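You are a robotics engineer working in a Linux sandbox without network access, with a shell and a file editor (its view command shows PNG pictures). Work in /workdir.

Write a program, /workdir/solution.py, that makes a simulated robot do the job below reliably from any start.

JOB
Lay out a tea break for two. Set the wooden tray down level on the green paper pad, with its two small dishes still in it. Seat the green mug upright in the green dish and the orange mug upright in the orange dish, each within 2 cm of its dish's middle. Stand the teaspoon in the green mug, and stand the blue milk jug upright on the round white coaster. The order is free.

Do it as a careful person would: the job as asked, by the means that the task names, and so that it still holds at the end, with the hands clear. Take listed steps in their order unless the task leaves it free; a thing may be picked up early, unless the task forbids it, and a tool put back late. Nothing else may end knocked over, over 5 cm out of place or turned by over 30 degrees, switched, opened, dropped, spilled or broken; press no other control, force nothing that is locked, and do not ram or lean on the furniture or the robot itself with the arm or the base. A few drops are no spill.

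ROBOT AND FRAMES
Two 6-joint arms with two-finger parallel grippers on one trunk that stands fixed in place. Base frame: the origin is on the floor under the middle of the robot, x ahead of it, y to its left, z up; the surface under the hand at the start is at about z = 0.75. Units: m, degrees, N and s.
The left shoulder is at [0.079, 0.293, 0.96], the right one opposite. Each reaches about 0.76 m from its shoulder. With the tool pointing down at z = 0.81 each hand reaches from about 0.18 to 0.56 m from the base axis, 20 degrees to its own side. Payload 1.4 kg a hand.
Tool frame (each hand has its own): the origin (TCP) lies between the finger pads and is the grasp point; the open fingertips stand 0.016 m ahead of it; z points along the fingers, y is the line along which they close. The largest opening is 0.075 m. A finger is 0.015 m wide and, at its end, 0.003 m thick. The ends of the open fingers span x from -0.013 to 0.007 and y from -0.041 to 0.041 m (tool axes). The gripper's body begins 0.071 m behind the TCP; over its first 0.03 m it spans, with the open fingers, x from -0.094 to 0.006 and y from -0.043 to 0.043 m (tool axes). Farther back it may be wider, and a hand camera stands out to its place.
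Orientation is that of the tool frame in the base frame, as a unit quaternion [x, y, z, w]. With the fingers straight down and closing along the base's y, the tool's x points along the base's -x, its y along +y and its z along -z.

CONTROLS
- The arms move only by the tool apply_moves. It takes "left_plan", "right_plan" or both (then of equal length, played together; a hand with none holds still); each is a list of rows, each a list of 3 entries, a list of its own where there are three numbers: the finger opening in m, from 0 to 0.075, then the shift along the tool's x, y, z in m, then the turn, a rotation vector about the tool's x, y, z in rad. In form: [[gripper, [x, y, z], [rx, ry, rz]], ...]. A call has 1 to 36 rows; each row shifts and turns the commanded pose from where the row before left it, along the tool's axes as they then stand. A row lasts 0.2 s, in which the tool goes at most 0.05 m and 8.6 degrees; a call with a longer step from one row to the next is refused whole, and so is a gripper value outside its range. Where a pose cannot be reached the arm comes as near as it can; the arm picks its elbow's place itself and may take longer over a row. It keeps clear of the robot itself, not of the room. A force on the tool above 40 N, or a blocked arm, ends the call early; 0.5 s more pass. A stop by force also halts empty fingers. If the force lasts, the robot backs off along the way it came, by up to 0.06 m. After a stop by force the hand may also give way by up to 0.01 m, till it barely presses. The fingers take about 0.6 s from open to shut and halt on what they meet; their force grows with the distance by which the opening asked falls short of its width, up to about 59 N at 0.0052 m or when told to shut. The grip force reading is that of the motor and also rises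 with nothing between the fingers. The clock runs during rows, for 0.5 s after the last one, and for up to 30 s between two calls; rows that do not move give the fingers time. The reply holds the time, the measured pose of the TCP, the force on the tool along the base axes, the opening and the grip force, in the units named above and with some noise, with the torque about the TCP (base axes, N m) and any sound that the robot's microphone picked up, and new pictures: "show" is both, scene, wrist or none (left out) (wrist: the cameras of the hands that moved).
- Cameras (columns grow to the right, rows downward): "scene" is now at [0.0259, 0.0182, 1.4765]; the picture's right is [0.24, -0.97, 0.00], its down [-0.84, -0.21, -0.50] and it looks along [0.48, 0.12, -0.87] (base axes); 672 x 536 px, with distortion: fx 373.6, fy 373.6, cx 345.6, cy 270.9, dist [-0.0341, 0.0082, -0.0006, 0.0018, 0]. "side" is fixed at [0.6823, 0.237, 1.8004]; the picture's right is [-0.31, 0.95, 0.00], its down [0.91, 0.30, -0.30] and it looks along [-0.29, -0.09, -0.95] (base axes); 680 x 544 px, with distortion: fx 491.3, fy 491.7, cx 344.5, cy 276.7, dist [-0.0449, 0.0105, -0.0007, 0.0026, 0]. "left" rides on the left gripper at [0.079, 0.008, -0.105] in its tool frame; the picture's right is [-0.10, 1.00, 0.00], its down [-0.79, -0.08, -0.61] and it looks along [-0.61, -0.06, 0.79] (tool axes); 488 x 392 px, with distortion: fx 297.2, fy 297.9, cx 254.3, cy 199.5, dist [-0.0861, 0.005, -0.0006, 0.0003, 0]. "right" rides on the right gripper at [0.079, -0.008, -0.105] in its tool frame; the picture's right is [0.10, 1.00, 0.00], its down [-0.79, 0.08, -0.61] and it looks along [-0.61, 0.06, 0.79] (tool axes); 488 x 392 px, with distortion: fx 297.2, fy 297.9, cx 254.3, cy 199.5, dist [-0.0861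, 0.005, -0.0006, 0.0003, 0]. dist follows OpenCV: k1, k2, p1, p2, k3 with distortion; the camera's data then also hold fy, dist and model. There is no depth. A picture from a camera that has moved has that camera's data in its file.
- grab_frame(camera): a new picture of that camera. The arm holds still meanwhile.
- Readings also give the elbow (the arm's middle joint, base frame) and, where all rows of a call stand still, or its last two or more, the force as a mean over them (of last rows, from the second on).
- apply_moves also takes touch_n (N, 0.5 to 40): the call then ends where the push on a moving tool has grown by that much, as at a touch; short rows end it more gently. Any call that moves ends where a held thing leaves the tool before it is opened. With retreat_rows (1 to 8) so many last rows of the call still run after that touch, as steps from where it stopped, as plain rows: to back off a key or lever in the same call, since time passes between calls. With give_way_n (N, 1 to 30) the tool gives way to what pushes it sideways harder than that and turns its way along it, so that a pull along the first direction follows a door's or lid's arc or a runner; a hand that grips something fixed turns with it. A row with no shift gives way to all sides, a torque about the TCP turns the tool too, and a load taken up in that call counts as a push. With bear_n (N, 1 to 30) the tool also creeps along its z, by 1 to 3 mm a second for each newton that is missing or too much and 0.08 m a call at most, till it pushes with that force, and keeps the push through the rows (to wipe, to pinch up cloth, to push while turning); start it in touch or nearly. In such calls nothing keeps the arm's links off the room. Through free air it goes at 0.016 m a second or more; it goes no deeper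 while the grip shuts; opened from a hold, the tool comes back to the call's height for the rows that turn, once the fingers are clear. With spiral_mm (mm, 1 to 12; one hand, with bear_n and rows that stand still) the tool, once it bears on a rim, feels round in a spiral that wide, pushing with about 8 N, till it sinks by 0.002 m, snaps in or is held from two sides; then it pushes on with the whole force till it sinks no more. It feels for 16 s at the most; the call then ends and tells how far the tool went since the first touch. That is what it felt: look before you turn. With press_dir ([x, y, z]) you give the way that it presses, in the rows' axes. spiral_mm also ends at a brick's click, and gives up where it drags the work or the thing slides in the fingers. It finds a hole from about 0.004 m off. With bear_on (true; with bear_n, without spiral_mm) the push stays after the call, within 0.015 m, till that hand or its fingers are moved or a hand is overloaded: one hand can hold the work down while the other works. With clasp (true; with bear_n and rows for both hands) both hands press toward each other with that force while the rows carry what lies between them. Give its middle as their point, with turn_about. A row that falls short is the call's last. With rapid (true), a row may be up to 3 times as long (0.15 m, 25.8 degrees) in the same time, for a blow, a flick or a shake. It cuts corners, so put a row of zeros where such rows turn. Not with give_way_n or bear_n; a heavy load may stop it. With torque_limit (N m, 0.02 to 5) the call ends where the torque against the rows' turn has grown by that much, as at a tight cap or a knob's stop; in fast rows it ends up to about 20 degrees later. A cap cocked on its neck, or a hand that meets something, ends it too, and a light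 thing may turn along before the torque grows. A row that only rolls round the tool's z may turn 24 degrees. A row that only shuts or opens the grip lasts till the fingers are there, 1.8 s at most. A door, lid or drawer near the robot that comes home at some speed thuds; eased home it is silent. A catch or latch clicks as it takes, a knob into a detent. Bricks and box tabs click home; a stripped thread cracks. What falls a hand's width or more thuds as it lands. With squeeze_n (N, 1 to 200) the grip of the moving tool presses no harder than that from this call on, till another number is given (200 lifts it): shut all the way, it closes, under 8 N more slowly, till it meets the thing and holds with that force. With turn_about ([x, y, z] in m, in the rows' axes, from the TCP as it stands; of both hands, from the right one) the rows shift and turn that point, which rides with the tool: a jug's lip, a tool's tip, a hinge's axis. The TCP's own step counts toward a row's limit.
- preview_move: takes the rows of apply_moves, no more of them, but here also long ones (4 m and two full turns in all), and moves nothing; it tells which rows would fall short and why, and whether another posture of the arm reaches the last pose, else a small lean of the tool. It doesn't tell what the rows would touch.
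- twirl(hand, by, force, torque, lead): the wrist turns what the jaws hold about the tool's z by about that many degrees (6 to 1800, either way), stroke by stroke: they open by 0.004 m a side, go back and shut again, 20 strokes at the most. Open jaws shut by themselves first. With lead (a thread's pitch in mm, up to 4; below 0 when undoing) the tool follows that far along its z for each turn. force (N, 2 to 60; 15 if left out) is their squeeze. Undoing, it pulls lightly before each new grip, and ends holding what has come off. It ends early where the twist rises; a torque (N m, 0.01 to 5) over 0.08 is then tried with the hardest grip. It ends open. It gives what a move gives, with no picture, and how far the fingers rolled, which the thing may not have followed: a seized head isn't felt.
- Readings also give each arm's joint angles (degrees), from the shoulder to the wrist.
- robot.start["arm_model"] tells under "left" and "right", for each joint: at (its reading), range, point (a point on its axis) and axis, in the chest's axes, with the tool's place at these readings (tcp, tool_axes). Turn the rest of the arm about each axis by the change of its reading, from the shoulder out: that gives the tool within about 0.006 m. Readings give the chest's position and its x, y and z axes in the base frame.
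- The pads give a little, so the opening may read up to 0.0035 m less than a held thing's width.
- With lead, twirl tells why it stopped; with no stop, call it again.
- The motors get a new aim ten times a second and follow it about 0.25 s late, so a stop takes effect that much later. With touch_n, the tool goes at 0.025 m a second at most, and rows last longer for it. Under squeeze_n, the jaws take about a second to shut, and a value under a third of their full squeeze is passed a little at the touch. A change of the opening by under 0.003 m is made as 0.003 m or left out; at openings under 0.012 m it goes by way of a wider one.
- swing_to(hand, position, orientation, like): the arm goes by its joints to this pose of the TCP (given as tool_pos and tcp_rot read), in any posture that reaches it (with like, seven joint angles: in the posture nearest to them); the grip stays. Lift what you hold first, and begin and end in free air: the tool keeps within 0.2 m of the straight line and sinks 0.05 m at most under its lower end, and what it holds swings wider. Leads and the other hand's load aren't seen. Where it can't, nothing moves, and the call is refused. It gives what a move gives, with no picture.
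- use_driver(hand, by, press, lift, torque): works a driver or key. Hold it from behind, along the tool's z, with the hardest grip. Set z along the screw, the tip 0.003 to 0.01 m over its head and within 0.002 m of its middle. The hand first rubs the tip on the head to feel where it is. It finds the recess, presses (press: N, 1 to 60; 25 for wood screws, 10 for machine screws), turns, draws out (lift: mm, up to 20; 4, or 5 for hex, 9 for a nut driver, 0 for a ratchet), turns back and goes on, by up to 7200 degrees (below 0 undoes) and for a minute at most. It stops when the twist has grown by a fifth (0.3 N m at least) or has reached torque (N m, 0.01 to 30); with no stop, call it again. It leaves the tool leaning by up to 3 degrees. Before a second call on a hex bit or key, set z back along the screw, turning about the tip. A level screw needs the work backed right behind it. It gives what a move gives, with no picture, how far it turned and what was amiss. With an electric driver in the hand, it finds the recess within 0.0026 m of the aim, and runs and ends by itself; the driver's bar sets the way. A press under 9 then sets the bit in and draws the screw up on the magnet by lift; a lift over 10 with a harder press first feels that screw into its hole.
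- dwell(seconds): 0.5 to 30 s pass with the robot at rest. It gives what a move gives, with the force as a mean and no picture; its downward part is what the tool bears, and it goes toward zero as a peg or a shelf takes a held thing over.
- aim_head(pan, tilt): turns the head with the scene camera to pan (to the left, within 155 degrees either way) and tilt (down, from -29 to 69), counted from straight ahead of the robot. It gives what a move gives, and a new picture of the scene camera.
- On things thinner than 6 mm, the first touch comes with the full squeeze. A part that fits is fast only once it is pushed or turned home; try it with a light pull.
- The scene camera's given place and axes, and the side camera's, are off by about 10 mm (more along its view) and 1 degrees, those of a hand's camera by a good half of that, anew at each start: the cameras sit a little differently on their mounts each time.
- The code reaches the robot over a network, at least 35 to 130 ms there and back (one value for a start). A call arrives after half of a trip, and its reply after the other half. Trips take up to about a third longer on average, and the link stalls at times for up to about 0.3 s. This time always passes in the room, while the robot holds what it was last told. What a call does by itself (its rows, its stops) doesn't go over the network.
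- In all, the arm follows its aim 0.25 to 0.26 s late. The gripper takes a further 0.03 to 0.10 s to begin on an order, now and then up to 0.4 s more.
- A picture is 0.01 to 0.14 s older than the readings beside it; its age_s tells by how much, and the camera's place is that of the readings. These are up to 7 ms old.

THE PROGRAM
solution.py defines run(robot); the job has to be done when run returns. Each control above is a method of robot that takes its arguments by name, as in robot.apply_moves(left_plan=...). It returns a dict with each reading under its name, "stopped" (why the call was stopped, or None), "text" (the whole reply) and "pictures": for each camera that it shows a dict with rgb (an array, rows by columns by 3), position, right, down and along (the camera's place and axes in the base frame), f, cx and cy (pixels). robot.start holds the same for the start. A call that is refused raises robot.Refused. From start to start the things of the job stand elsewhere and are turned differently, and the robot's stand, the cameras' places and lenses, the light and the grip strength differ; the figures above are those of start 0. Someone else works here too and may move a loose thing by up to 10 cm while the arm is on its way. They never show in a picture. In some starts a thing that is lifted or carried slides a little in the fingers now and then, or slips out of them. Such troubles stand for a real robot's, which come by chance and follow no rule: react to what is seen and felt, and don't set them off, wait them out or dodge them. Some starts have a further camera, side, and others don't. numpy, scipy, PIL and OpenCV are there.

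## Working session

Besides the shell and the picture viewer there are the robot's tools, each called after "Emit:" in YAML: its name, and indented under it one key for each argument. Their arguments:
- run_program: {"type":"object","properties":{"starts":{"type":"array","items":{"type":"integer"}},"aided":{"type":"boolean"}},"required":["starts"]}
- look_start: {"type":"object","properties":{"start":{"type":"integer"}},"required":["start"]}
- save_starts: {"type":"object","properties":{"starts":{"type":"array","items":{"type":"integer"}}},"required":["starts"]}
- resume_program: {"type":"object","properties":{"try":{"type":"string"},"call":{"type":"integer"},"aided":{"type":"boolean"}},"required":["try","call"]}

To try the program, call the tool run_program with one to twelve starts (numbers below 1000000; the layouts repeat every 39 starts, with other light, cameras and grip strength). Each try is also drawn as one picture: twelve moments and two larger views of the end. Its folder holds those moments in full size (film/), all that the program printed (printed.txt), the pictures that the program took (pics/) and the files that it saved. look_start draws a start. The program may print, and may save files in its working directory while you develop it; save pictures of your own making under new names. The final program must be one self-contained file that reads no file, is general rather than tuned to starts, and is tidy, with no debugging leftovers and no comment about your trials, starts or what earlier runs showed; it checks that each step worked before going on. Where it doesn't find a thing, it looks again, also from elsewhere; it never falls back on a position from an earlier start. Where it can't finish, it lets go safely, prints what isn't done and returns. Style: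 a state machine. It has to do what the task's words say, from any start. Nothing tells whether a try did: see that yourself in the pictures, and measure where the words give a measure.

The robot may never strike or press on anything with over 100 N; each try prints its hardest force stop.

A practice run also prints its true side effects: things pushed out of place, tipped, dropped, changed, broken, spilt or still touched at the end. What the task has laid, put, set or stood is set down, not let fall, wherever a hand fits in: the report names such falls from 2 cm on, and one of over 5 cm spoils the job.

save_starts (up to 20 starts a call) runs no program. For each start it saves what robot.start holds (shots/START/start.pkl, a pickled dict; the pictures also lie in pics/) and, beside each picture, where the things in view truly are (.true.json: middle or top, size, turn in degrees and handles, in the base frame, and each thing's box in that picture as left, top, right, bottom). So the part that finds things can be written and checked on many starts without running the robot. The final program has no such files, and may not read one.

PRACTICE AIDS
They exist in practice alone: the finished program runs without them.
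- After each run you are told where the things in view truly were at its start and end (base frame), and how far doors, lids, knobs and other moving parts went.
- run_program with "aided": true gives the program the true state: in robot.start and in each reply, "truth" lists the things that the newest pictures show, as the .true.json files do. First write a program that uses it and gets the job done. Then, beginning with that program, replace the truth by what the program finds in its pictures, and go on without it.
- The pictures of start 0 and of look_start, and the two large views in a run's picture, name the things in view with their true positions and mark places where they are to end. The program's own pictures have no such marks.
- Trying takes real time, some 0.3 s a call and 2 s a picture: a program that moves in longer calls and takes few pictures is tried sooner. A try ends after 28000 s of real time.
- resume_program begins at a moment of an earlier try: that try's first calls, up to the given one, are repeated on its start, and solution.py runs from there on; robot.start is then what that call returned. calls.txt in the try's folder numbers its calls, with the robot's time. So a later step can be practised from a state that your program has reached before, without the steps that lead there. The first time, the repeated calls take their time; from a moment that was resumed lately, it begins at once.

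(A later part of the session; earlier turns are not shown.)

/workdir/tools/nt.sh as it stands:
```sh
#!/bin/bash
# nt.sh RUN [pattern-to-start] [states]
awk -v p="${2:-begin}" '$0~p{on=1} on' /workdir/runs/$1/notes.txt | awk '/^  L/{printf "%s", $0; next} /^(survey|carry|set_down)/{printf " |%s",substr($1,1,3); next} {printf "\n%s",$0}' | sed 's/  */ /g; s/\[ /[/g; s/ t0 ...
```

View /workdir/out/m1.png

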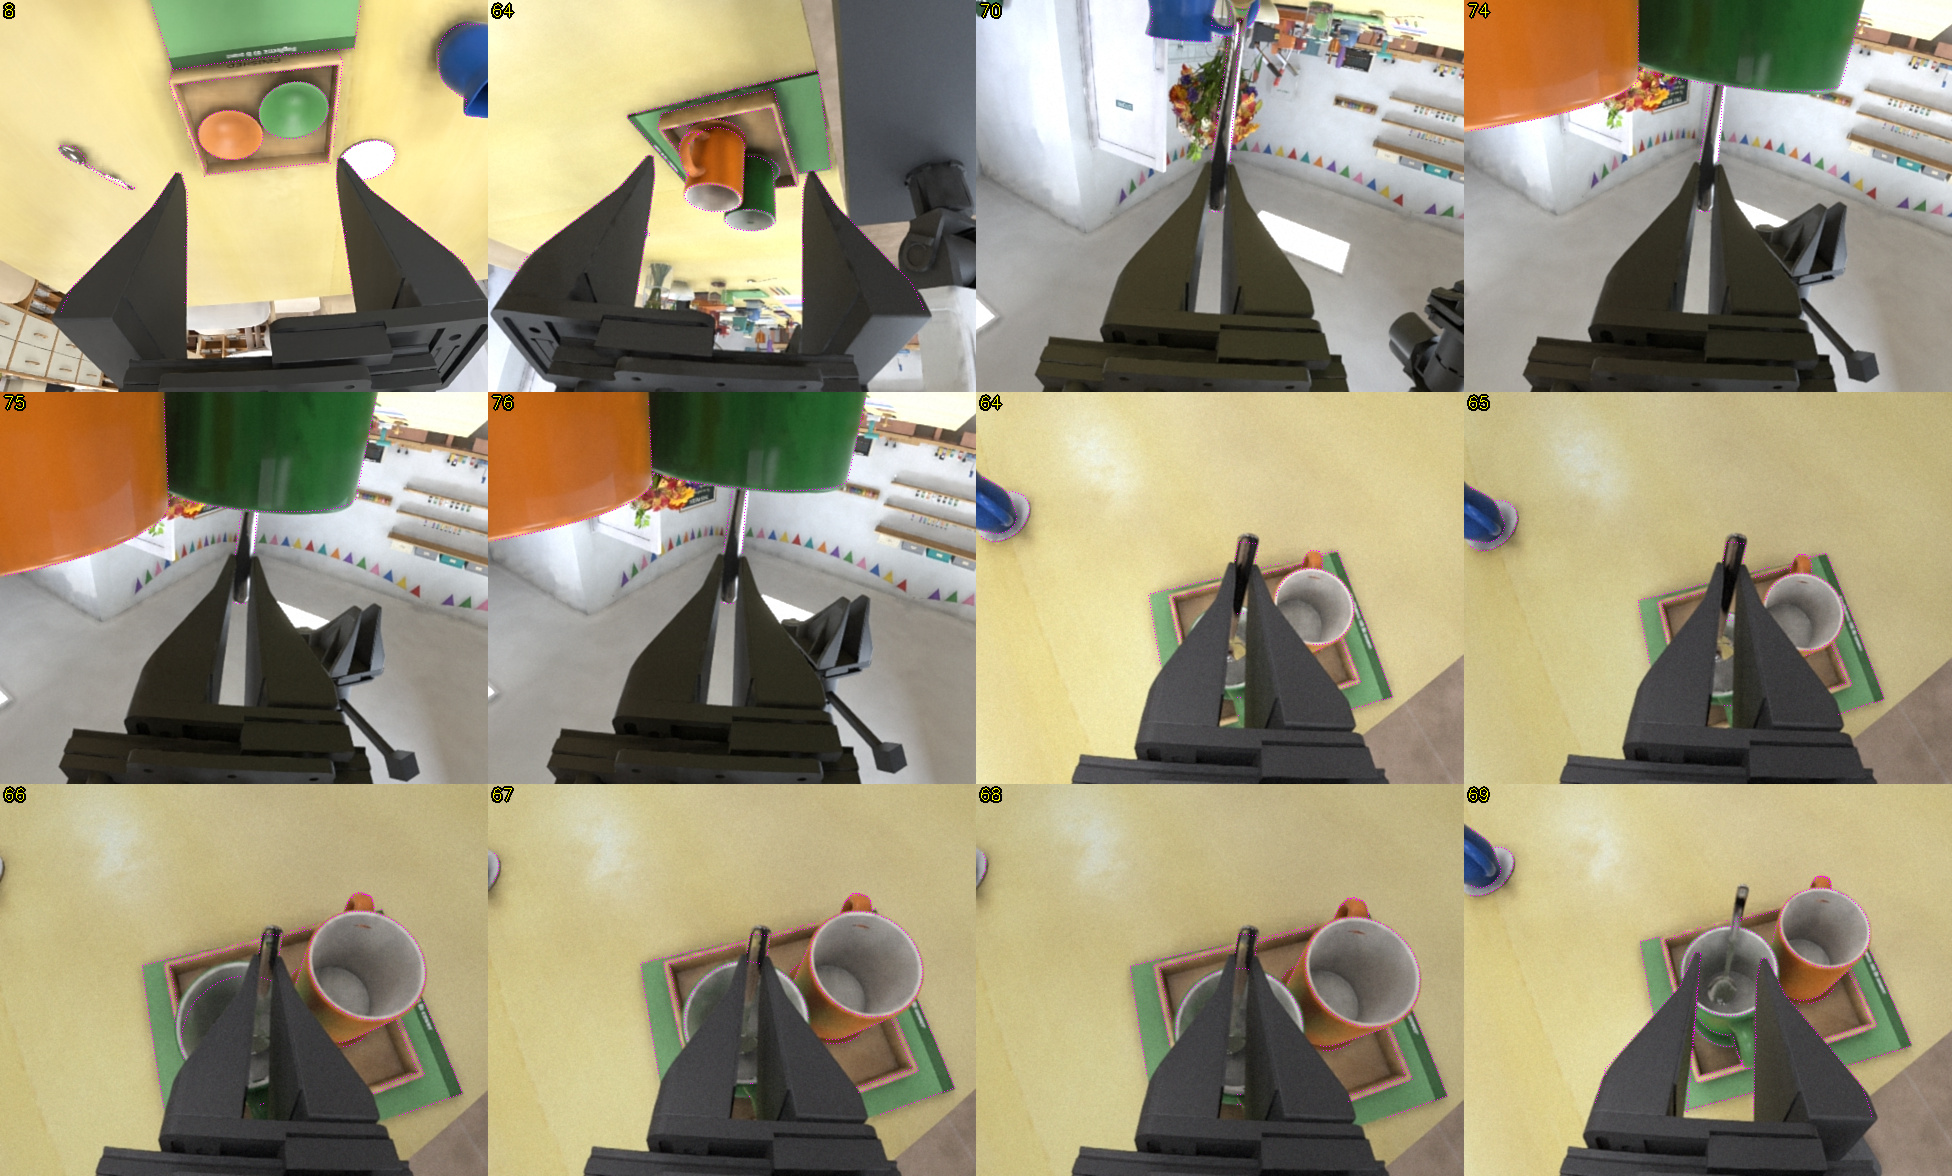

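Emit:
run_program:
  starts: [1065,1066,1067,1068,1069,1070,1071,1072,1073,1074,1075,1076]

```text
start 1065: the program ran to its end; ended at 339 s after 172 calls; force stops 0; side effects: none; picture: runs/037_start1065/film.png
truly, at the start (base frame, m): finished work tray middle [0.6, -0.162, 0.765], turned -90.0 degrees; paper pad middle [0.355, -0.164, 0.753], turned 88.0 degrees; mug middle [0.373, 0.062, 0.797], turned -90.0 degrees; clay trinket dish middle [0.585, -0.118, 0.764], turned -90.0 degrees; mug middle [0.396, -0.552, 0.797], turned -90.0 degrees; clay trinket dish middle [0.615, -0.206, 0.764], turned -90.0 degrees; teaspoon middle [0.602, -0.447, 0.757], turned -111.0 degrees; milk jug middle [0.555, 0.07, 0.8], turned -166.0 degrees; coaster blank middle [0.673, 0.205, 0.752], turned 124.0 degrees
truly, at the end (base frame, m): finished work tray middle [0.351, -0.158, 0.772], turned -89.0 degrees; paper pad middle [0.355, -0.164, 0.753], turned 88.0 degrees; mug middle [0.322, -0.108, 0.827], turned 169.0 degrees; clay trinket dish middle [0.334, -0.114, 0.771], turned -89.0 degrees; mug middle [0.381, -0.208, 0.827], turned -18.0 degrees; clay trinket dish middle [0.365, -0.201, 0.771], turned -89.0 degrees; teaspoon middle [0.339, -0.092, 0.85], turned -75.0 degrees; milk jug middle [0.652, 0.208, 0.805], turned 179.0 degrees; coaster blank middle [0.673, 0.205, 0.752], turned 124.0 degrees
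tries {'tray': 1, 'green mug': 1, 'orange mug': 1, 'jug': 1, 'spoon': 3} stops 1 t 338.7

start 1066: the program ran to its end; ended at 659 s after 281 calls; force stops 0; side effects: none; picture: runs/037_start1066/film.png
truly, at the start (base frame, m): finished work tray middle [0.65, 0.06, 0.765], turned -90.0 degrees; paper pad middle [0.433, 0.023, 0.753], turned -1.0 degrees; mug middle [0.394, 0.429, 0.797], turned -90.0 degrees; clay trinket dish middle [0.635, 0.104, 0.764], turned -90.0 degrees; mug middle [0.36, -0.261, 0.797], turned -90.0 degrees; clay trinket dish middle [0.665, 0.016, 0.764], turned -90.0 degrees; teaspoon middle [0.671, -0.221, 0.757], turned 142.0 degrees; milk jug middle [0.551, 0.296, 0.8], turned 0.0 degrees; coaster blank middle [0.649, 0.445, 0.752], turned -163.0 degrees
truly, at the end (base frame, m): finished work tray middle [0.436, 0.02, 0.772], turned -92.0 degrees; paper pad middle [0.433, 0.023, 0.753], turned -1.0 degrees; mug middle [0.413, 0.076, 0.827], turned 138.0 degrees; clay trinket dish middle [0.422, 0.066, 0.771], turned -90.0 degrees; mug middle [0.466, -0.029, 0.827], turned -31.0 degrees; clay trinket dish middle [0.45, -0.023, 0.771], turned -90.0 degrees; teaspoon middle [0.728, -0.003, 0.758], turned -134.0 degrees; milk jug middle [0.67, 0.455, 0.805], turned 24.0 degrees; coaster blank middle [0.649, 0.445, 0.752], turned -163.0 degrees
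Not done: the spoon is not in its place at the green mug (it did not come to rest there).
tries {'tray': 1, 'green mug': 1, 'orange mug': 1, 'jug': 1, 'spoon': 14} stops 1 t 659.3

start 1067: the program ran to its end; ended at 372 s after 184 calls; force stops 0; side effects: none; picture: runs/037_start1067/film.png
truly, at the start (base frame, m): finished work tray middle [0.685, -0.1, 0.765], turned -90.0 degrees; paper pad middle [0.36, -0.066, 0.753], turned 103.0 degrees; mug middle [0.373, 0.153, 0.797], turned -90.0 degrees; clay trinket dish middle [0.67, -0.056, 0.764], turned -90.0 degrees; mug middle [0.498, -0.279, 0.797], turned -90.0 degrees; clay trinket dish middle [0.7, -0.144, 0.764], turned -90.0 degrees; teaspoon middle [0.643, -0.405, 0.757], turned -11.0 degrees; milk jug middle [0.593, 0.294, 0.8], turned 107.0 degrees; coaster blank middle [0.749, 0.267, 0.752], turned -6.0 degrees
truly, at the end (base frame, m): finished work tray middle [0.376, -0.059, 0.772], turned -77.0 degrees; paper pad middle [0.36, -0.066, 0.753], turned 103.0 degrees; mug middle [0.342, -0.026, 0.827], turned -172.0 degrees; clay trinket dish middle [0.352, -0.021, 0.771], turned -76.0 degrees; mug middle [0.416, -0.104, 0.827], turned -13.0 degrees; clay trinket dish middle [0.401, -0.099, 0.771], turned -76.0 degrees; teaspoon middle [0.377, -0.035, 0.85], turned 153.0 degrees; milk jug middle [0.735, 0.267, 0.805], turned 168.0 degrees; coaster blank middle [0.749, 0.267, 0.752], turned -6.0 degrees
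tries {'tray': 3, 'green mug': 1, 'orange mug': 1, 'jug': 1, 'spoon': 1} stops 0 t 371.7

start 1068: the program ran to its end; ended at 307 s after 158 calls; force stops 0; side effects: none; picture: runs/037_start1068/film.png
truly, at the start (base frame, m): finished work tray middle [0.65, -0.098, 0.765], turned -90.0 degrees; paper pad middle [0.417, -0.066, 0.753], turned 178.0 degrees; mug middle [0.436, 0.277, 0.797], turned -90.0 degrees; clay trinket dish middle [0.635, -0.054, 0.764], turned -90.0 degrees; mug middle [0.343, -0.496, 0.797], turned -90.0 degrees; clay trinket dish middle [0.665, -0.142, 0.764], turned -90.0 degrees; teaspoon middle [0.577, -0.409, 0.757], turned 76.0 degrees; milk jug middle [0.652, 0.324, 0.8], turned 44.0 degrees; coaster blank middle [0.612, 0.173, 0.752], turned -153.0 degrees
truly, at the end (base frame, m): finished work tray middle [0.421, -0.071, 0.772], turned -92.0 degrees; paper pad middle [0.417, -0.066, 0.753], turned 178.0 degrees; mug middle [0.386, -0.028, 0.827], turned -179.0 degrees; clay trinket dish middle [0.407, -0.027, 0.771], turned -93.0 degrees; mug middle [0.448, -0.123, 0.827], turned -31.0 degrees; clay trinket dish middle [0.434, -0.116, 0.771], turned -92.0 degrees; teaspoon middle [0.431, -0.034, 0.855], turned 166.0 degrees; milk jug middle [0.628, 0.176, 0.805], turned 8.0 degrees; coaster blank middle [0.612, 0.173, 0.752], turned -153.0 degrees
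tries {'tray': 1, 'green mug': 1, 'orange mug': 2, 'jug': 1, 'spoon': 1} stops 0 t 307.1

start 1069: the program ran to its end; ended at 519 s after 252 calls; force stops 0; side effects: none; picture: runs/037_start1069/film.png
truly, at the start (base frame, m): finished work tray middle [0.65, -0.01, 0.765], turned -90.0 degrees; paper pad middle [0.423, 0.0, 0.753], turned -90.0 degrees; mug middle [0.38, 0.198, 0.797], turned -90.0 degrees; clay trinket dish middle [0.635, 0.034, 0.764], turned -90.0 degrees; mug middle [0.483, -0.2, 0.797], turned -90.0 degrees; clay trinket dish middle [0.665, -0.054, 0.764], turned -90.0 degrees; teaspoon middle [0.662, -0.347, 0.757], turned 71.0 degrees; milk jug middle [0.583, 0.395, 0.8], turned 71.0 degrees; coaster blank middle [0.744, 0.303, 0.752], turned -121.0 degrees
truly, at the end (base frame, m): finished work tray middle [0.454, 0.011, 0.772], turned -88.0 degrees; paper pad middle [0.423, 0.0, 0.753], turned -90.0 degrees; mug middle [0.444, 0.073, 0.827], turned 82.0 degrees; clay trinket dish middle [0.438, 0.054, 0.771], turned -88.0 degrees; mug middle [0.487, -0.038, 0.827], turned -30.0 degrees; clay trinket dish middle [0.471, -0.033, 0.771], turned -88.0 degrees; teaspoon middle [0.463, 0.059, 0.851], turned -162.0 degrees; milk jug middle [0.774, 0.306, 0.805], turned 18.0 degrees; coaster blank middle [0.744, 0.303, 0.752], turned -121.0 degrees
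Not done: the spoon is not in its place at the green mug (not found: spoon).
tries {'tray': 1, 'green mug': 1, 'orange mug': 1, 'jug': 1, 'spoon': 3} stops 0 t 518.7

start 1070: the program ran to its end; ended at 507 s after 229 calls; force stops 0; side effects: none; picture: runs/037_start1070/film.png
truly, at the start (base frame, m): finished work tray middle [0.7, -0.019, 0.765], turned -90.0 degrees; paper pad middle [0.471, 0.005, 0.753], turned -169.0 degrees; mug middle [0.443, 0.291, 0.797], turned -90.0 degrees; clay trinket dish middle [0.685, 0.025, 0.764], turned -90.0 degrees; mug middle [0.421, -0.307, 0.797], turned -90.0 degrees; clay trinket dish middle [0.715, -0.063, 0.764], turned -90.0 degrees; teaspoon middle [0.672, -0.262, 0.757], turned -149.0 degrees; milk jug middle [0.551, 0.284, 0.8], turned -97.0 degrees; coaster blank middle [0.716, 0.403, 0.752], turned -90.0 degrees
truly, at the end (base frame, m): finished work tray middle [0.477, 0.005, 0.772], turned -78.0 degrees; paper pad middle [0.471, 0.005, 0.753], turned -169.0 degrees; mug middle [0.447, 0.039, 0.827], turned -166.0 degrees; clay trinket dish middle [0.453, 0.045, 0.771], turned -78.0 degrees; mug middle [0.516, -0.035, 0.827], turned -2.0 degrees; clay trinket dish middle [0.5, -0.035, 0.771], turned -78.0 degrees; teaspoon middle [0.488, 0.04, 0.852], turned 175.0 degrees; milk jug middle [0.736, 0.411, 0.805], turned 36.0 degrees; coaster blank middle [0.716, 0.403, 0.752], turned -90.0 degrees
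tries {'tray': 1, 'green mug': 1, 'orange mug': 1, 'jug': 7, 'spoon': 2} stops 2 t 506.7

start 1071: the program ran to its end; ended at 295 s after 160 calls; force stops 0; side effects: none; picture: runs/037_start1071/film.png
truly, at the start (base frame, m): finished work tray middle [0.65, 0.007, 0.765], turned -90.0 degrees; paper pad middle [0.402, -0.049, 0.753], turned 93.0 degrees; mug middle [0.433, 0.267, 0.797], turned -90.0 degrees; clay trinket dish middle [0.635, 0.051, 0.764], turned -90.0 degrees; mug middle [0.447, -0.381, 0.797], turned -90.0 degrees; clay trinket dish middle [0.665, -0.037, 0.764], turned -90.0 degrees; teaspoon middle [0.617, -0.373, 0.757], turned 14.0 degrees; milk jug middle [0.559, 0.281, 0.8], turned 125.0 degrees; coaster blank middle [0.704, 0.192, 0.752], turned -65.0 degrees
truly, at the end (base frame, m): finished work tray middle [0.433, -0.036, 0.772], turned -85.0 degrees; paper pad middle [0.402, -0.049, 0.753], turned 93.0 degrees; mug middle [0.399, 0.008, 0.827], turned -178.0 degrees; clay trinket dish middle [0.415, 0.006, 0.771], turned -85.0 degrees; mug middle [0.471, -0.082, 0.827], turned -31.0 degrees; clay trinket dish middle [0.451, -0.078, 0.771], turned -85.0 degrees; teaspoon middle [0.441, 0.003, 0.852], turned 133.0 degrees; milk jug middle [0.69, 0.2, 0.805], turned 162.0 degrees; coaster blank middle [0.704, 0.192, 0.752], turned -65.0 degrees
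tries {'tray': 1, 'green mug': 1, 'orange mug': 1, 'jug': 1, 'spoon': 2} stops 0 t 295.2

start 1072: the program ran to its end; ended at 527 s after 254 calls; force stops 0; side effects: none; picture: runs/037_start1072/film.png
truly, at the start (base frame, m): finished work tray middle [0.65, 0.011, 0.765], turned -90.0 degrees; paper pad middle [0.389, -0.007, 0.753], turned -4.0 degrees; mug middle [0.446, 0.266, 0.797], turned -90.0 degrees; clay trinket dish middle [0.635, 0.055, 0.764], turned -90.0 degrees; mug middle [0.548, -0.304, 0.797], turned -90.0 degrees; clay trinket dish middle [0.665, -0.033, 0.764], turned -90.0 degrees; teaspoon middle [0.606, -0.133, 0.757], turned -174.0 degrees; milk jug middle [0.58, 0.257, 0.8], turned -168.0 degrees; coaster blank middle [0.714, 0.4, 0.752], turned -8.0 degrees
truly, at the end (base frame, m): finished work tray middle [0.4, -0.023, 0.772], turned -93.0 degrees; paper pad middle [0.389, -0.007, 0.753], turned -4.0 degrees; mug middle [0.371, 0.03, 0.827], turned 138.0 degrees; clay trinket dish middle [0.381, 0.021, 0.771], turned -93.0 degrees; mug middle [0.427, -0.071, 0.827], turned -16.0 degrees; clay trinket dish middle [0.401, -0.068, 0.771], turned -100.0 degrees; teaspoon middle [0.396, 0.03, 0.849], turned -144.0 degrees; milk jug middle [0.707, 0.395, 0.805], turned -162.0 degrees; coaster blank middle [0.714, 0.4, 0.752], turned -8.0 degrees
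tries {'tray': 3, 'green mug': 2, 'orange mug': 1, 'jug': 1, 'spoon': 3} stops 3 t 527.1

start 1073: the program ran to its end; ended at 333 s after 162 calls; force stops 0; side effects: none; picture: runs/037_start1073/film.png
truly, at the start (base frame, m): finished work tray middle [0.55, -0.103, 0.765], turned -90.0 degrees; paper pad middle [0.3, -0.144, 0.753], turned -10.0 degrees; mug middle [0.427, 0.084, 0.797], turned -90.0 degrees; clay trinket dish middle [0.535, -0.059, 0.764], turned -90.0 degrees; mug middle [0.241, -0.425, 0.797], turned -90.0 degrees; clay trinket dish middle [0.565, -0.147, 0.764], turned -90.0 degrees; teaspoon middle [0.413, -0.44, 0.757], turned -115.0 degrees; milk jug middle [0.346, 0.307, 0.8], turned 71.0 degrees; coaster blank middle [0.698, 0.182, 0.752], turned 36.0 degrees
truly, at the end (base frame, m): finished work tray middle [0.307, -0.139, 0.772], turned -97.0 degrees; paper pad middle [0.3, -0.144, 0.753], turned -10.0 degrees; mug middle [0.282, -0.093, 0.827], turned -177.0 degrees; clay trinket dish middle [0.298, -0.094, 0.771], turned -98.0 degrees; mug middle [0.333, -0.193, 0.827], turned -38.0 degrees; clay trinket dish middle [0.316, -0.185, 0.771], turned -98.0 degrees; teaspoon middle [0.307, -0.074, 0.849], turned -114.0 degrees; milk jug middle [0.717, 0.183, 0.805], turned 1.0 degrees; coaster blank middle [0.698, 0.182, 0.752], turned 36.0 degrees
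tries {'tray': 1, 'green mug': 1, 'orange mug': 2, 'jug': 1, 'spoon': 2} stops 1 t 333.1

start 1074: the program ran to its end; ended at 414 s after 218 calls; force stops 0; side effects: none; picture: runs/037_start1074/film.png
truly, at the start (base frame, m): finished work tray middle [0.65, -0.041, 0.765], turned -90.0 degrees; paper pad middle [0.423, -0.031, 0.753], turned -90.0 degrees; mug middle [0.333, 0.164, 0.797], turned -90.0 degrees; clay trinket dish middle [0.635, 0.003, 0.764], turned -90.0 degrees; mug middle [0.366, -0.26, 0.797], turned -90.0 degrees; clay trinket dish middle [0.665, -0.085, 0.764], turned -90.0 degrees; teaspoon middle [0.654, -0.342, 0.757], turned -89.0 degrees; milk jug middle [0.611, 0.373, 0.8], turned 87.0 degrees; coaster blank middle [0.727, 0.24, 0.752], turned -119.0 degrees
truly, at the end (base frame, m): finished work tray middle [0.419, -0.027, 0.772], turned -90.0 degrees; paper pad middle [0.419, -0.031, 0.753], turned -90.0 degrees; mug middle [0.413, 0.025, 0.827], turned 78.0 degrees; clay trinket dish middle [0.403, 0.016, 0.771], turned -90.0 degrees; mug middle [0.448, -0.077, 0.827], turned -22.0 degrees; clay trinket dish middle [0.434, -0.071, 0.771], turned -90.0 degrees; teaspoon middle [0.43, -0.005, 0.852], turned 154.0 degrees; milk jug middle [0.756, 0.243, 0.805], turned 18.0 degrees; coaster blank middle [0.727, 0.24, 0.752], turned -119.0 degrees
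tries {'tray': 2, 'green mug': 1, 'orange mug': 1, 'jug': 1, 'spoon': 3} stops 0 t 414.4

start 1075: the program ran to its end; ended at 322 s after 167 calls; force stops 0; side effects: none; picture: runs/037_start1075/film.png
truly, at the start (base frame, m): finished work tray middle [0.65, 0.074, 0.765], turned -90.0 degrees; paper pad middle [0.405, 0.074, 0.753], turned -170.0 degrees; mug middle [0.416, 0.445, 0.797], turned -90.0 degrees; clay trinket dish middle [0.635, 0.118, 0.764], turned -90.0 degrees; mug middle [0.396, -0.302, 0.797], turned -90.0 degrees; clay trinket dish middle [0.665, 0.03, 0.764], turned -90.0 degrees; teaspoon middle [0.556, -0.299, 0.757], turned -174.0 degrees; milk jug middle [0.554, 0.37, 0.8], turned 82.0 degrees; coaster blank middle [0.688, 0.281, 0.752], turned 10.0 degrees
truly, at the end (base frame, m): finished work tray middle [0.41, 0.072, 0.772], turned -80.0 degrees; paper pad middle [0.405, 0.074, 0.753], turned -169.0 degrees; mug middle [0.373, 0.111, 0.827], turned -174.0 degrees; clay trinket dish middle [0.387, 0.113, 0.771], turned -81.0 degrees; mug middle [0.442, 0.02, 0.827], turned -24.0 degrees; clay trinket dish middle [0.431, 0.031, 0.771], turned -80.0 degrees; teaspoon middle [0.407, 0.121, 0.848], turned -149.0 degrees; milk jug middle [0.705, 0.276, 0.805], turned -13.0 degrees; coaster blank middle [0.688, 0.281, 0.752], turned 10.0 degrees
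tries {'tray': 1, 'green mug': 1, 'orange mug': 1, 'jug': 2, 'spoon': 2} stops 1 t 321.8

start 1076: the program ran to its end; ended at 347 s after 178 calls; force stops 0; side effects: none; picture: runs/037_start1076/film.png
truly, at the start (base frame, m): finished work tray middle [0.65, -0.104, 0.765], turned -90.0 degrees; paper pad middle [0.394, -0.072, 0.753], turned -3.0 degrees; mug middle [0.433, 0.209, 0.797], turned -90.0 degrees; clay trinket dish middle [0.635, -0.06, 0.764], turned -90.0 degrees; mug middle [0.431, -0.457, 0.797], turned -90.0 degrees; clay trinket dish middle [0.665, -0.148, 0.764], turned -90.0 degrees; teaspoon middle [0.644, -0.4, 0.757], turned 164.0 degrees; milk jug middle [0.54, 0.154, 0.8], turned -76.0 degrees; coaster blank middle [0.706, 0.081, 0.752], turned -127.0 degrees
truly, at the end (base frame, m): finished work tray middle [0.389, -0.071, 0.772], turned -92.0 degrees; paper pad middle [0.394, -0.072, 0.753], turned -3.0 degrees; mug middle [0.363, -0.031, 0.827], turned -176.0 degrees; clay trinket dish middle [0.375, -0.027, 0.771], turned -92.0 degrees; mug middle [0.419, -0.119, 0.827], turned -20.0 degrees; clay trinket dish middle [0.401, -0.116, 0.771], turned -92.0 degrees; teaspoon middle [0.403, -0.029, 0.851], turned -177.0 degrees; milk jug middle [0.727, 0.067, 0.805], turned -36.0 degrees; coaster blank middle [0.706, 0.081, 0.752], turned -127.0 degrees
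tries {'tray': 1, 'green mug': 1, 'orange mug': 1, 'jug': 1, 'spoon': 2} stops 0 t 346.7
```

```bash
cd /workdir; tools/nt.sh 037_start1066 "let_go.*jug" 120 230
```

```text
let_go c105 t197 jug l [650 446 837] gap61.5 off[2 1 0] L47le |sur L48sc 
approach c111 t208 spoon* r [250 -520 1020] gap26.7 cost2.7 tilt39 L49ri L50ri L51ri 
grasp c117 t218 spoon* r [652 -221 799] gap33.7 off[-3 1 -40 0 0 0] L52ri 
lift c121 t227 spoon* r [676 -232 766] gap2.1 off[0 3 0 10 0 11] L53ri |car L54sc L55ri |set L56ri L57ri 
let_go c131 t241 spoon* r [468 -258 767] gap2.1 off[2 -1 0] L58ri |sur L59sc 
approach c137 t252 spoon r [249 -520 1018] gap22.1 cost0.5 tilt10 L60ri L61ri 
grasp c141 t261 spoon r [475 -302 809] gap34.2 off[1 2 -42 0 0 -1] L62ri 
lift c145 t269 spoon r [470 -296 766] gap7.8 off[-1 0 0 0 5 0] L63ri 
bring_near c147 t272 spoon r [469 -296 804] gap7.8
 STOPPED 148 stopped in row 34 (right hand): the held thing left the tool; the comm
recover c148 t281 spoon r [652 14 953] gap0.0
back_off c148 t281 spoon r [652 14 953] gap0.0 off[132 -18 -164 -47 -69 -73] |sur L64sc 
approach c153 t293 spoon* r [252 -520 1019] gap34.0 cost5.6 tilt54 L65ri 
back_off c155 t301 spoon* r [638 -45 840] gap12.0 off[-53 4 -82 10 13 11] |sur L66sc 
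approach c160 t315 spoon* l [249 522 1019] gap74.5 cost5.9 tilt45 L67le L68le L69le 
drag c166 t330 spoon* l [682 69 802] gap12.0 |sur L70sc 
approach c182 t383 spoon* l [249 518 1018] gap0.1 cost5.8 tilt45 L71le L72le MISSING ['spoon']
back_off c186 t394 spoon* l [655 41 802] gap12.2 off[40 125 24 77 -93 121] |sur L73sc MISSING []
approach c191 t407 spoon* r [250 -522 1019] gap12.0 cost6.7 tilt54 L74ri MISSING ['spoon']
back_off c193 t415 spoon* r [640 -45 842] gap12.0 off[-16 -19 -93 0 1 0] |sur L75sc MISSING []
approach c198 t429 spoon* r [249 -520 1019] gap12.0 cost3.9 tilt50 L76ri 
back_off c200 t437 spoon* r [634 -40 847] gap12.0 off[-92 -155 90 -86 -104 -114] |sur L77sc 
approach c205 t451 spoon* l [250 520 1018] gap12.2 cost6.8 tilt50 L78le L79le 
back_off c209 t462 spoon* l [664 54 799] gap12.2 off[-38 -8 -25 -10 12 -12] |sur L80sc 
approach c214 t476 spoon* l [248 519 1018] gap12.2 cost7.5 tilt45 L81le L82le 
back_off c218 t487 spoon* l [650 38 800] gap12.2 off[-36 -20 -35 -7 9 -11] |sur L83sc 
approach c223 t500 spoon* r [250 -520 1020] gap12.0 cost7.8 tilt54 L84ri 
back_off c225 t508 spoon* r [640 -45 842] gap12.0 off[-39 -3 -90 6 7 6] |sur L85sc 
approach c230 t522 spoon* l [249 519 1019] gap12.2 cost8.1 tilt50 L86le L87le 
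drag c234 t533 spoon* l [651 44 797] gap12.2 |sur L88sc 
approach c242 t556 spoon* r [250 -520 1018] gap12.0 cost9.5 tilt54 L89ri L90ri L91ri MISSING ['spoon']
back_off c248 t570 spoon* r [674 -34 794] gap12.0 off[-3 -4 -38 0 0 0] |sur L92sc MISSING []
approach c253 t584 spoon* l [249 519 1019] gap0.0 cost10.1 tilt45 L93le L94le 
drag c257 t594 spoon* l [659 30 800] gap12.0 |sur L95sc 
approach c266 t621 spoon* r [250 -520 1018] gap12.0 cost5.0 tilt45 L96ri L97ri 
drag c270 t631 spoon* r [648 -59 800] gap12.0 |sur L98sc 
finish c281 t659 
```

```bash
cd /workdir; wc -l prog/*.py; cat prog/f_job.py | sed -n 1,420p
```

```text
   193 prog/a_geometry.py
   197 prog/b_things.py
   732 prog/c_scene.py
   485 prog/d_planner.py
   105 prog/e_arm.py
   329 prog/f_job.py
  2041 total
# ---------------------------------------------------------------- the job

TRIES_PER_THING, MOST_SEARCHES, MOST_DETOURS, MOST_STOPS = 14, 2, 3, 20
HEAD_TILT = 55


class TeaBreak:
    """The state machine. Each state is a method that returns the next one, or None at the end.

    begin -> survey -> choose -> approach -> grasp -> lift -> carry -> set_down -> let_go -> survey ... -> finish
    A hand's first task begins with calibrate, and what goes into the tray passes through bring_near before carry.
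    A thing that is not seen leads to search, a failed check to back_off, and a stopped move to recover.
    A thing that no hand can take where it lies goes from approach to drag.
    """

    def __init__(self, robot):
        self.robot = robot
        self.scene = Scene(robot.start)
        self.planner = Planner(self.scene)
        self.arms = {side: Arm(robot, self.scene, side) for side in SIDES}
        self.pan = robot.start["head pan, tilt"][0]
        self.plan, self.seen_from_hand = None, False
        self.tries, self.vain_searches, self.stops = Counter(), Counter(), 0
        self.hindrance = {}   # what keeps a thing from its place
        self.calibrated = set()

    # ---- helpers

    @property
    def arm(self):
        return self.arms[self.plan.side]

    @property
    def into_mug(self):
        return self.plan.name == "spoon" and self.plan.final

    @property
    def arrival_height(self):
        return MUG_HEIGHT + 0.015 if self.into_mug else GRIPS[self.plan.name].lift

    def look(self, camera, wanted=()):
        return self.scene.observe(self.robot.grab_frame(camera=camera)["pictures"][camera], camera, wanted)

    def look_ahead(self, pan):
        reply = self.robot.aim_head(pan=pan, tilt=HEAD_TILT)
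        self.scene.read(reply)
        return self.scene.observe(reply["pictures"]["scene"], "scene", SHAPES)

    def travel(self, arm, target, pace=FAST, carried=None):
        arm.trim = np.zeros(6)
        arm.follow(self.planner.route(arm.side, arm.pose, target, arm.gap if carried else arm.opening, carried), pace)

    def park(self):
        for arm in self.arms.values():
            parked = tool_pose(arm.side, PARKED[arm.side])
            if distance(arm.pose, parked) > 0.04:
                self.travel(arm, parked)

    def in_place(self, name):
        if {name, SUPPORTS[name]} & self.scene.missing:
            return False
        if name == "spoon":
            return self.scene.spoon_in_mug()
        pose = self.scene.pose(name)
        x, y = (np.linalg.inv(self.scene.pose(SUPPORTS[name])) @ pose)[:2, 3]
        if name == "tray":
            return abs(x) < 0.025 and abs(y) < 0.045 and tilt_of(pose) < 4
        return np.hypot(x, y) < (0.013 if name in DISHES else 0.024) and tilt_of(pose) < 7

    def is_held(self):
        least, most = GRIPS[self.plan.name].holding
        return least < self.arm.gap < most

    def has_rolled(self):
        return self.plan.name == "spoon" and self.arm.gap < SPOON_EDGEWISE

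    def has_slid(self):
        return distance(np.linalg.inv(self.scene.in_hand(self.plan.name)), self.plan.hold) > 0.011

    def grasp_pose(self):
        return self.scene.pose(self.plan.name) @ self.plan.grasp

    def still_fits(self, planned, must_show=True):
        """Looks from the hand, and tells whether the thing stands as the plan assumed."""
        name, side = self.plan.name, self.plan.side
        self.seen_from_hand |= name in self.look(side, [name] if must_show else [])
        step = step_between(planned, self.scene.pose(name))
        unmoved = np.linalg.norm(step[:3]) < 0.04 and np.degrees(abs(step[3:])).max() < 15
        return name not in self.scene.missing and unmoved and joint_room(joints_for(side, self.grasp_pose())) > -3

    def follow_support(self, camera):
        """Looks, and keeps the goal with what the thing is to stand on. Tells whether that was still in its place."""
        support = SUPPORTS[self.plan.name]
        before = self.scene.pose(support)
        self.look(camera, [support] if self.plan.final else [])
        moved = (self.scene.pose(support) - before)[:2, 3] * self.plan.final
        self.plan.goal = shift(*moved) @ self.plan.goal
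        return np.hypot(*moved) < 0.03

    def release_pose(self, height=0.0):
        return shift(z=height) @ self.plan.goal @ np.linalg.inv(self.scene.in_hand(self.plan.name))

    def line_up(self, height, tolerance):
        """Brings the held thing to a height above its goal. Tells whether the goal stayed in its place meanwhile."""
        for _ in range(3):
            target = self.release_pose(height)
            self.arm.go(target)
            if not self.follow_support(self.plan.side):
                return False
            self.arm.make_up_for(target)
            if distance(self.arm.pose, self.release_pose(height)) < tolerance:
                break
        return True

    # ---- states

    def begin(self):
        """A first look, past the arms. It only serves to move them aside; all things are then sought anew."""
        self.look("scene", SHAPES)
        self.scene.missing = set(SHAPES)
        return self.survey

    def survey(self):
        """Looks the table over with the arms out of the way."""
        self.park()
        self.look_ahead(self.pan)
        return self.choose

    def choose(self):
        """Plans the move of the first thing that is not in its place."""
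        for name in SUPPORTS:
            if self.in_place(name):
                continue
            lost = self.scene.missing & {name, SUPPORTS[name]}
            if self.tries[name] >= TRIES_PER_THING:
                self.hindrance[name] = "it did not come to rest there"
            elif any(self.vain_searches[thing] >= MOST_SEARCHES for thing in lost):
                self.hindrance[name] = "not found: " + ", ".join(sorted(lost))
            elif lost or self.scene.missing - set(self.vain_searches):
                return self.search
            else:
                self.plan = self.planner.plan(name)
                if self.plan:
                    self.tries[name] += 1
                    return self.approach if self.plan.side in self.calibrated else self.calibrate
                self.hindrance[name] = "no hand can take it there"
        return self.finish

    def search(self):
        """Looks for missing things with the other cameras and from other places."""
        if "side" in self.robot.start["pictures"]:
            self.look("side", self.scene.missing)
        for side, lookout in LOOKOUTS:
            if self.scene.missing:
                self.travel(self.arms[side], lookout)
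                self.look(side, self.scene.missing)
            if self.scene.missing:
                self.look_ahead(self.pan + (25 if side == "left" else -25))
        self.vain_searches.update(self.scene.missing)
        self.scene.unsteady |= self.scene.missing & set(VESSELS)
        self.park()
        return self.choose

    def calibrate(self):
        """Shows a hand's camera the tray and what is near it, which brings out the errors of that arm's joints."""
        arm = self.arm
        self.calibrated.add(arm.side)
        if "tray" in self.scene.known():
            self.travel(arm, viewpoint(arm.side, self.scene.pose("tray")))
            self.look(arm.side)
        return self.approach

    def approach(self):
        """Brings the hand near in two stages and looks after each, since the thing may have been moved."""
        arm, planned = self.arm, self.scene.pose(self.plan.name)
        arm.opening, self.seen_from_hand = self.plan.opening, False
        self.travel(arm, standoff(arm.side, self.grasp_pose()))
        if not self.still_fits(planned):
            return self.back_off
        for _ in range(3):
            near = standoff(arm.side, self.grasp_pose(), 0.035, 0.005)
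            arm.go(near)
            arm.make_up_for(near)
            if not self.still_fits(planned):
                return self.back_off
            off = distance(arm.pose, standoff(arm.side, self.grasp_pose(), 0.035, 0.005))
            if off < 0.004:
                break
        if not self.seen_from_hand or off > 0.015:
            return self.back_off
        return self.drag if self.plan.drags else self.grasp

    def drag(self):
        """Presses the shut fingertips on the thing, and draws it along the table."""
        arm, start = self.arm, self.grasp_pose()
        arm.set_fingers(0, GRIPS["spoon"].squeeze)
        arm.go(shift(z=0.015) @ start)
        arm.settle(shift(z=0.015) @ start)
        for pose in (start, self.plan.goal @ self.plan.grasp):
            arm.go(shift(z=-0.015) @ pose, GENTLE)
        arm.relax()
        arm.go(shift(z=0.04) @ arm.pose)
        self.scene.move(self.plan.name, self.plan.goal)
        self.scene.missing.add(self.plan.name)
        return self.survey

    def grasp(self):
        """Slides the fingers over the thing, and shuts them once they are seen to be in place."""
        plan, arm, planned = self.plan, self.arm, self.scene.pose(self.plan.name)
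        must_show = plan.name != "spoon"   # from so low down, its steel may look just like the table
        for _ in range(3):
            target = self.grasp_pose()
            arm.go(target)
            if not self.still_fits(planned, must_show) or distance(arm.pose, target) > 0.015:
                return self.back_off
            if distance(arm.pose, self.grasp_pose()) < 0.003:
                break
            arm.make_up_for(target)
        if plan.name == "spoon":
            arm.go(shift(z=-0.012) @ arm.pose, GENTLE)
        arm.set_fingers(0, GRIPS[plan.name].squeeze, rows=8)
        if not self.is_held():
            return self.back_off
        plan.origin = self.scene.pose(plan.name)
        self.scene.attach(plan.name, arm.side, np.linalg.inv(plan.hold))
        return self.lift

    def lift(self):
        """Raises the thing a little, and puts it back if it does not stay fast between the fingers."""
        plan, arm = self.plan, self.arm
        arm.load, arm.trim = (SHAPES[plan.name].weight, self.scene.centre_in_hand(plan.name)), np.zeros(6)
        raised = shift(z=GRIPS[plan.name].lift) @ arm.pose
        arm.go(raised)
        arm.settle(raised, 0.006)
        self.look(arm.side)
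        if not self.is_held():
            return self.recover
        if self.has_slid() and tilt_of(plan.origin) < 4:
            self.plan = replace(plan, goal=plan.origin, final=False)
            return self.set_down
        return self.bring_near if plan.final and plan.name in (*DISHES, "spoon") else self.carry

    def bring_near(self):
        """Takes the thing to beside the tray. It only goes on from there if the grip is still sound."""
        plan, arm = self.plan, self.arm
        halt = self.planner.halt(arm.side, plan.name, self.release_pose(self.arrival_height))
        if halt is not None and not self.has_rolled():
            self.travel(arm, halt, STEADY, plan.name)
            self.look(arm.side)
        if not self.is_held():
            return self.recover
        if self.has_rolled() or self.has_slid() and tilt_of(plan.origin) < 4:
            self.plan = self.planner.new_goal(plan, False)
        return self.carry

    def carry(self):
        """Takes the thing to above its goal, and checks the grip and the goal there."""
        plan, arm, height = self.plan, self.arm, self.arrival_height
        self.travel(arm, self.release_pose(height), SLOW if plan.name == "tray" else STEADY, plan.name)
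        arm.make_up_for(self.release_pose(height))
        unmoved = all([self.follow_support(camera) for camera in ("scene", arm.side)])
        if not self.is_held():
            return self.recover
        in_reach = joint_room(joints_for(arm.side, self.release_pose())) > -4
        if not plan.final or unmoved and in_reach and self.line_up(height, 0.008):
            return self.set_down
        self.plan = self.planner.new_goal(plan, plan.detours < MOST_DETOURS)
        return self.carry

    def set_down(self):
        """Lines the thing up just above its goal, then lowers it until it stands."""
        arm = self.arm
        if not self.line_up(0.012, 0.003):
            self.plan = self.planner.new_goal(self.plan, self.plan.detours < MOST_DETOURS)
            return self.carry
        for depth in (0.0,) if self.into_mug else (0.004, 0.011):
            arm.go(self.release_pose(-depth), GENTLE)
            if (arm.pose - self.release_pose())[2, 3] < 0.002:
                break
        return self.let_go

    def let_go(self):
        plan, arm, scene = self.plan, self.arm, self.scene
        arm.relax()
        if self.into_mug:
            scene.lose("spoon")
        else:
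            scene.detach(plan.name, plan.goal[2, 3])
        arm.set_fingers(min(arm.gap + 0.02, OPEN))
        arm.go(standoff(arm.side, arm.pose, 0.07, 0.02))
        self.look(arm.side, {plan.name} & set(VESSELS))
        scene.unsteady |= scene.missing & set(VESSELS)
        return self.survey

    def back_off(self):
        """Draws the empty hand clear, to start again from a new look."""
        arm = self.arm
        self.planner.failed.append(self.plan)
        arm.relax()
        arm.set_fingers(self.plan.opening)
        arm.go(standoff(arm.side, arm.pose, 0.04, 0.04))
        return self.survey

    def recover(self):
        """After a stop: carries on with what is still held, or looks for what has slipped out."""
        self.stops += 1
        if self.plan is None or self.stops > MOST_STOPS + 2:
            return self.survey if self.stops <= MOST_STOPS else self.finish
        if self.scene.held(self.plan.name):
            if self.is_held():
                return self.carry if self.stops <= MOST_STOPS else self.let_go
            self.scene.lose(self.plan.name)
        return self.back_off

    def finish(self):
        for name, support in SUPPORTS.items():
            if not self.in_place(name):
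                why = self.hindrance.get(name, "the arms were stopped too often")
                print(f"Not done: the {name} is not in its place at the {support} ({why}).")


def run(robot):
    job = TeaBreak(robot)
    state = job.begin
    while state:
        try:
            state = state()
        except (Stopped, robot.Refused):
            state = job.recover
```

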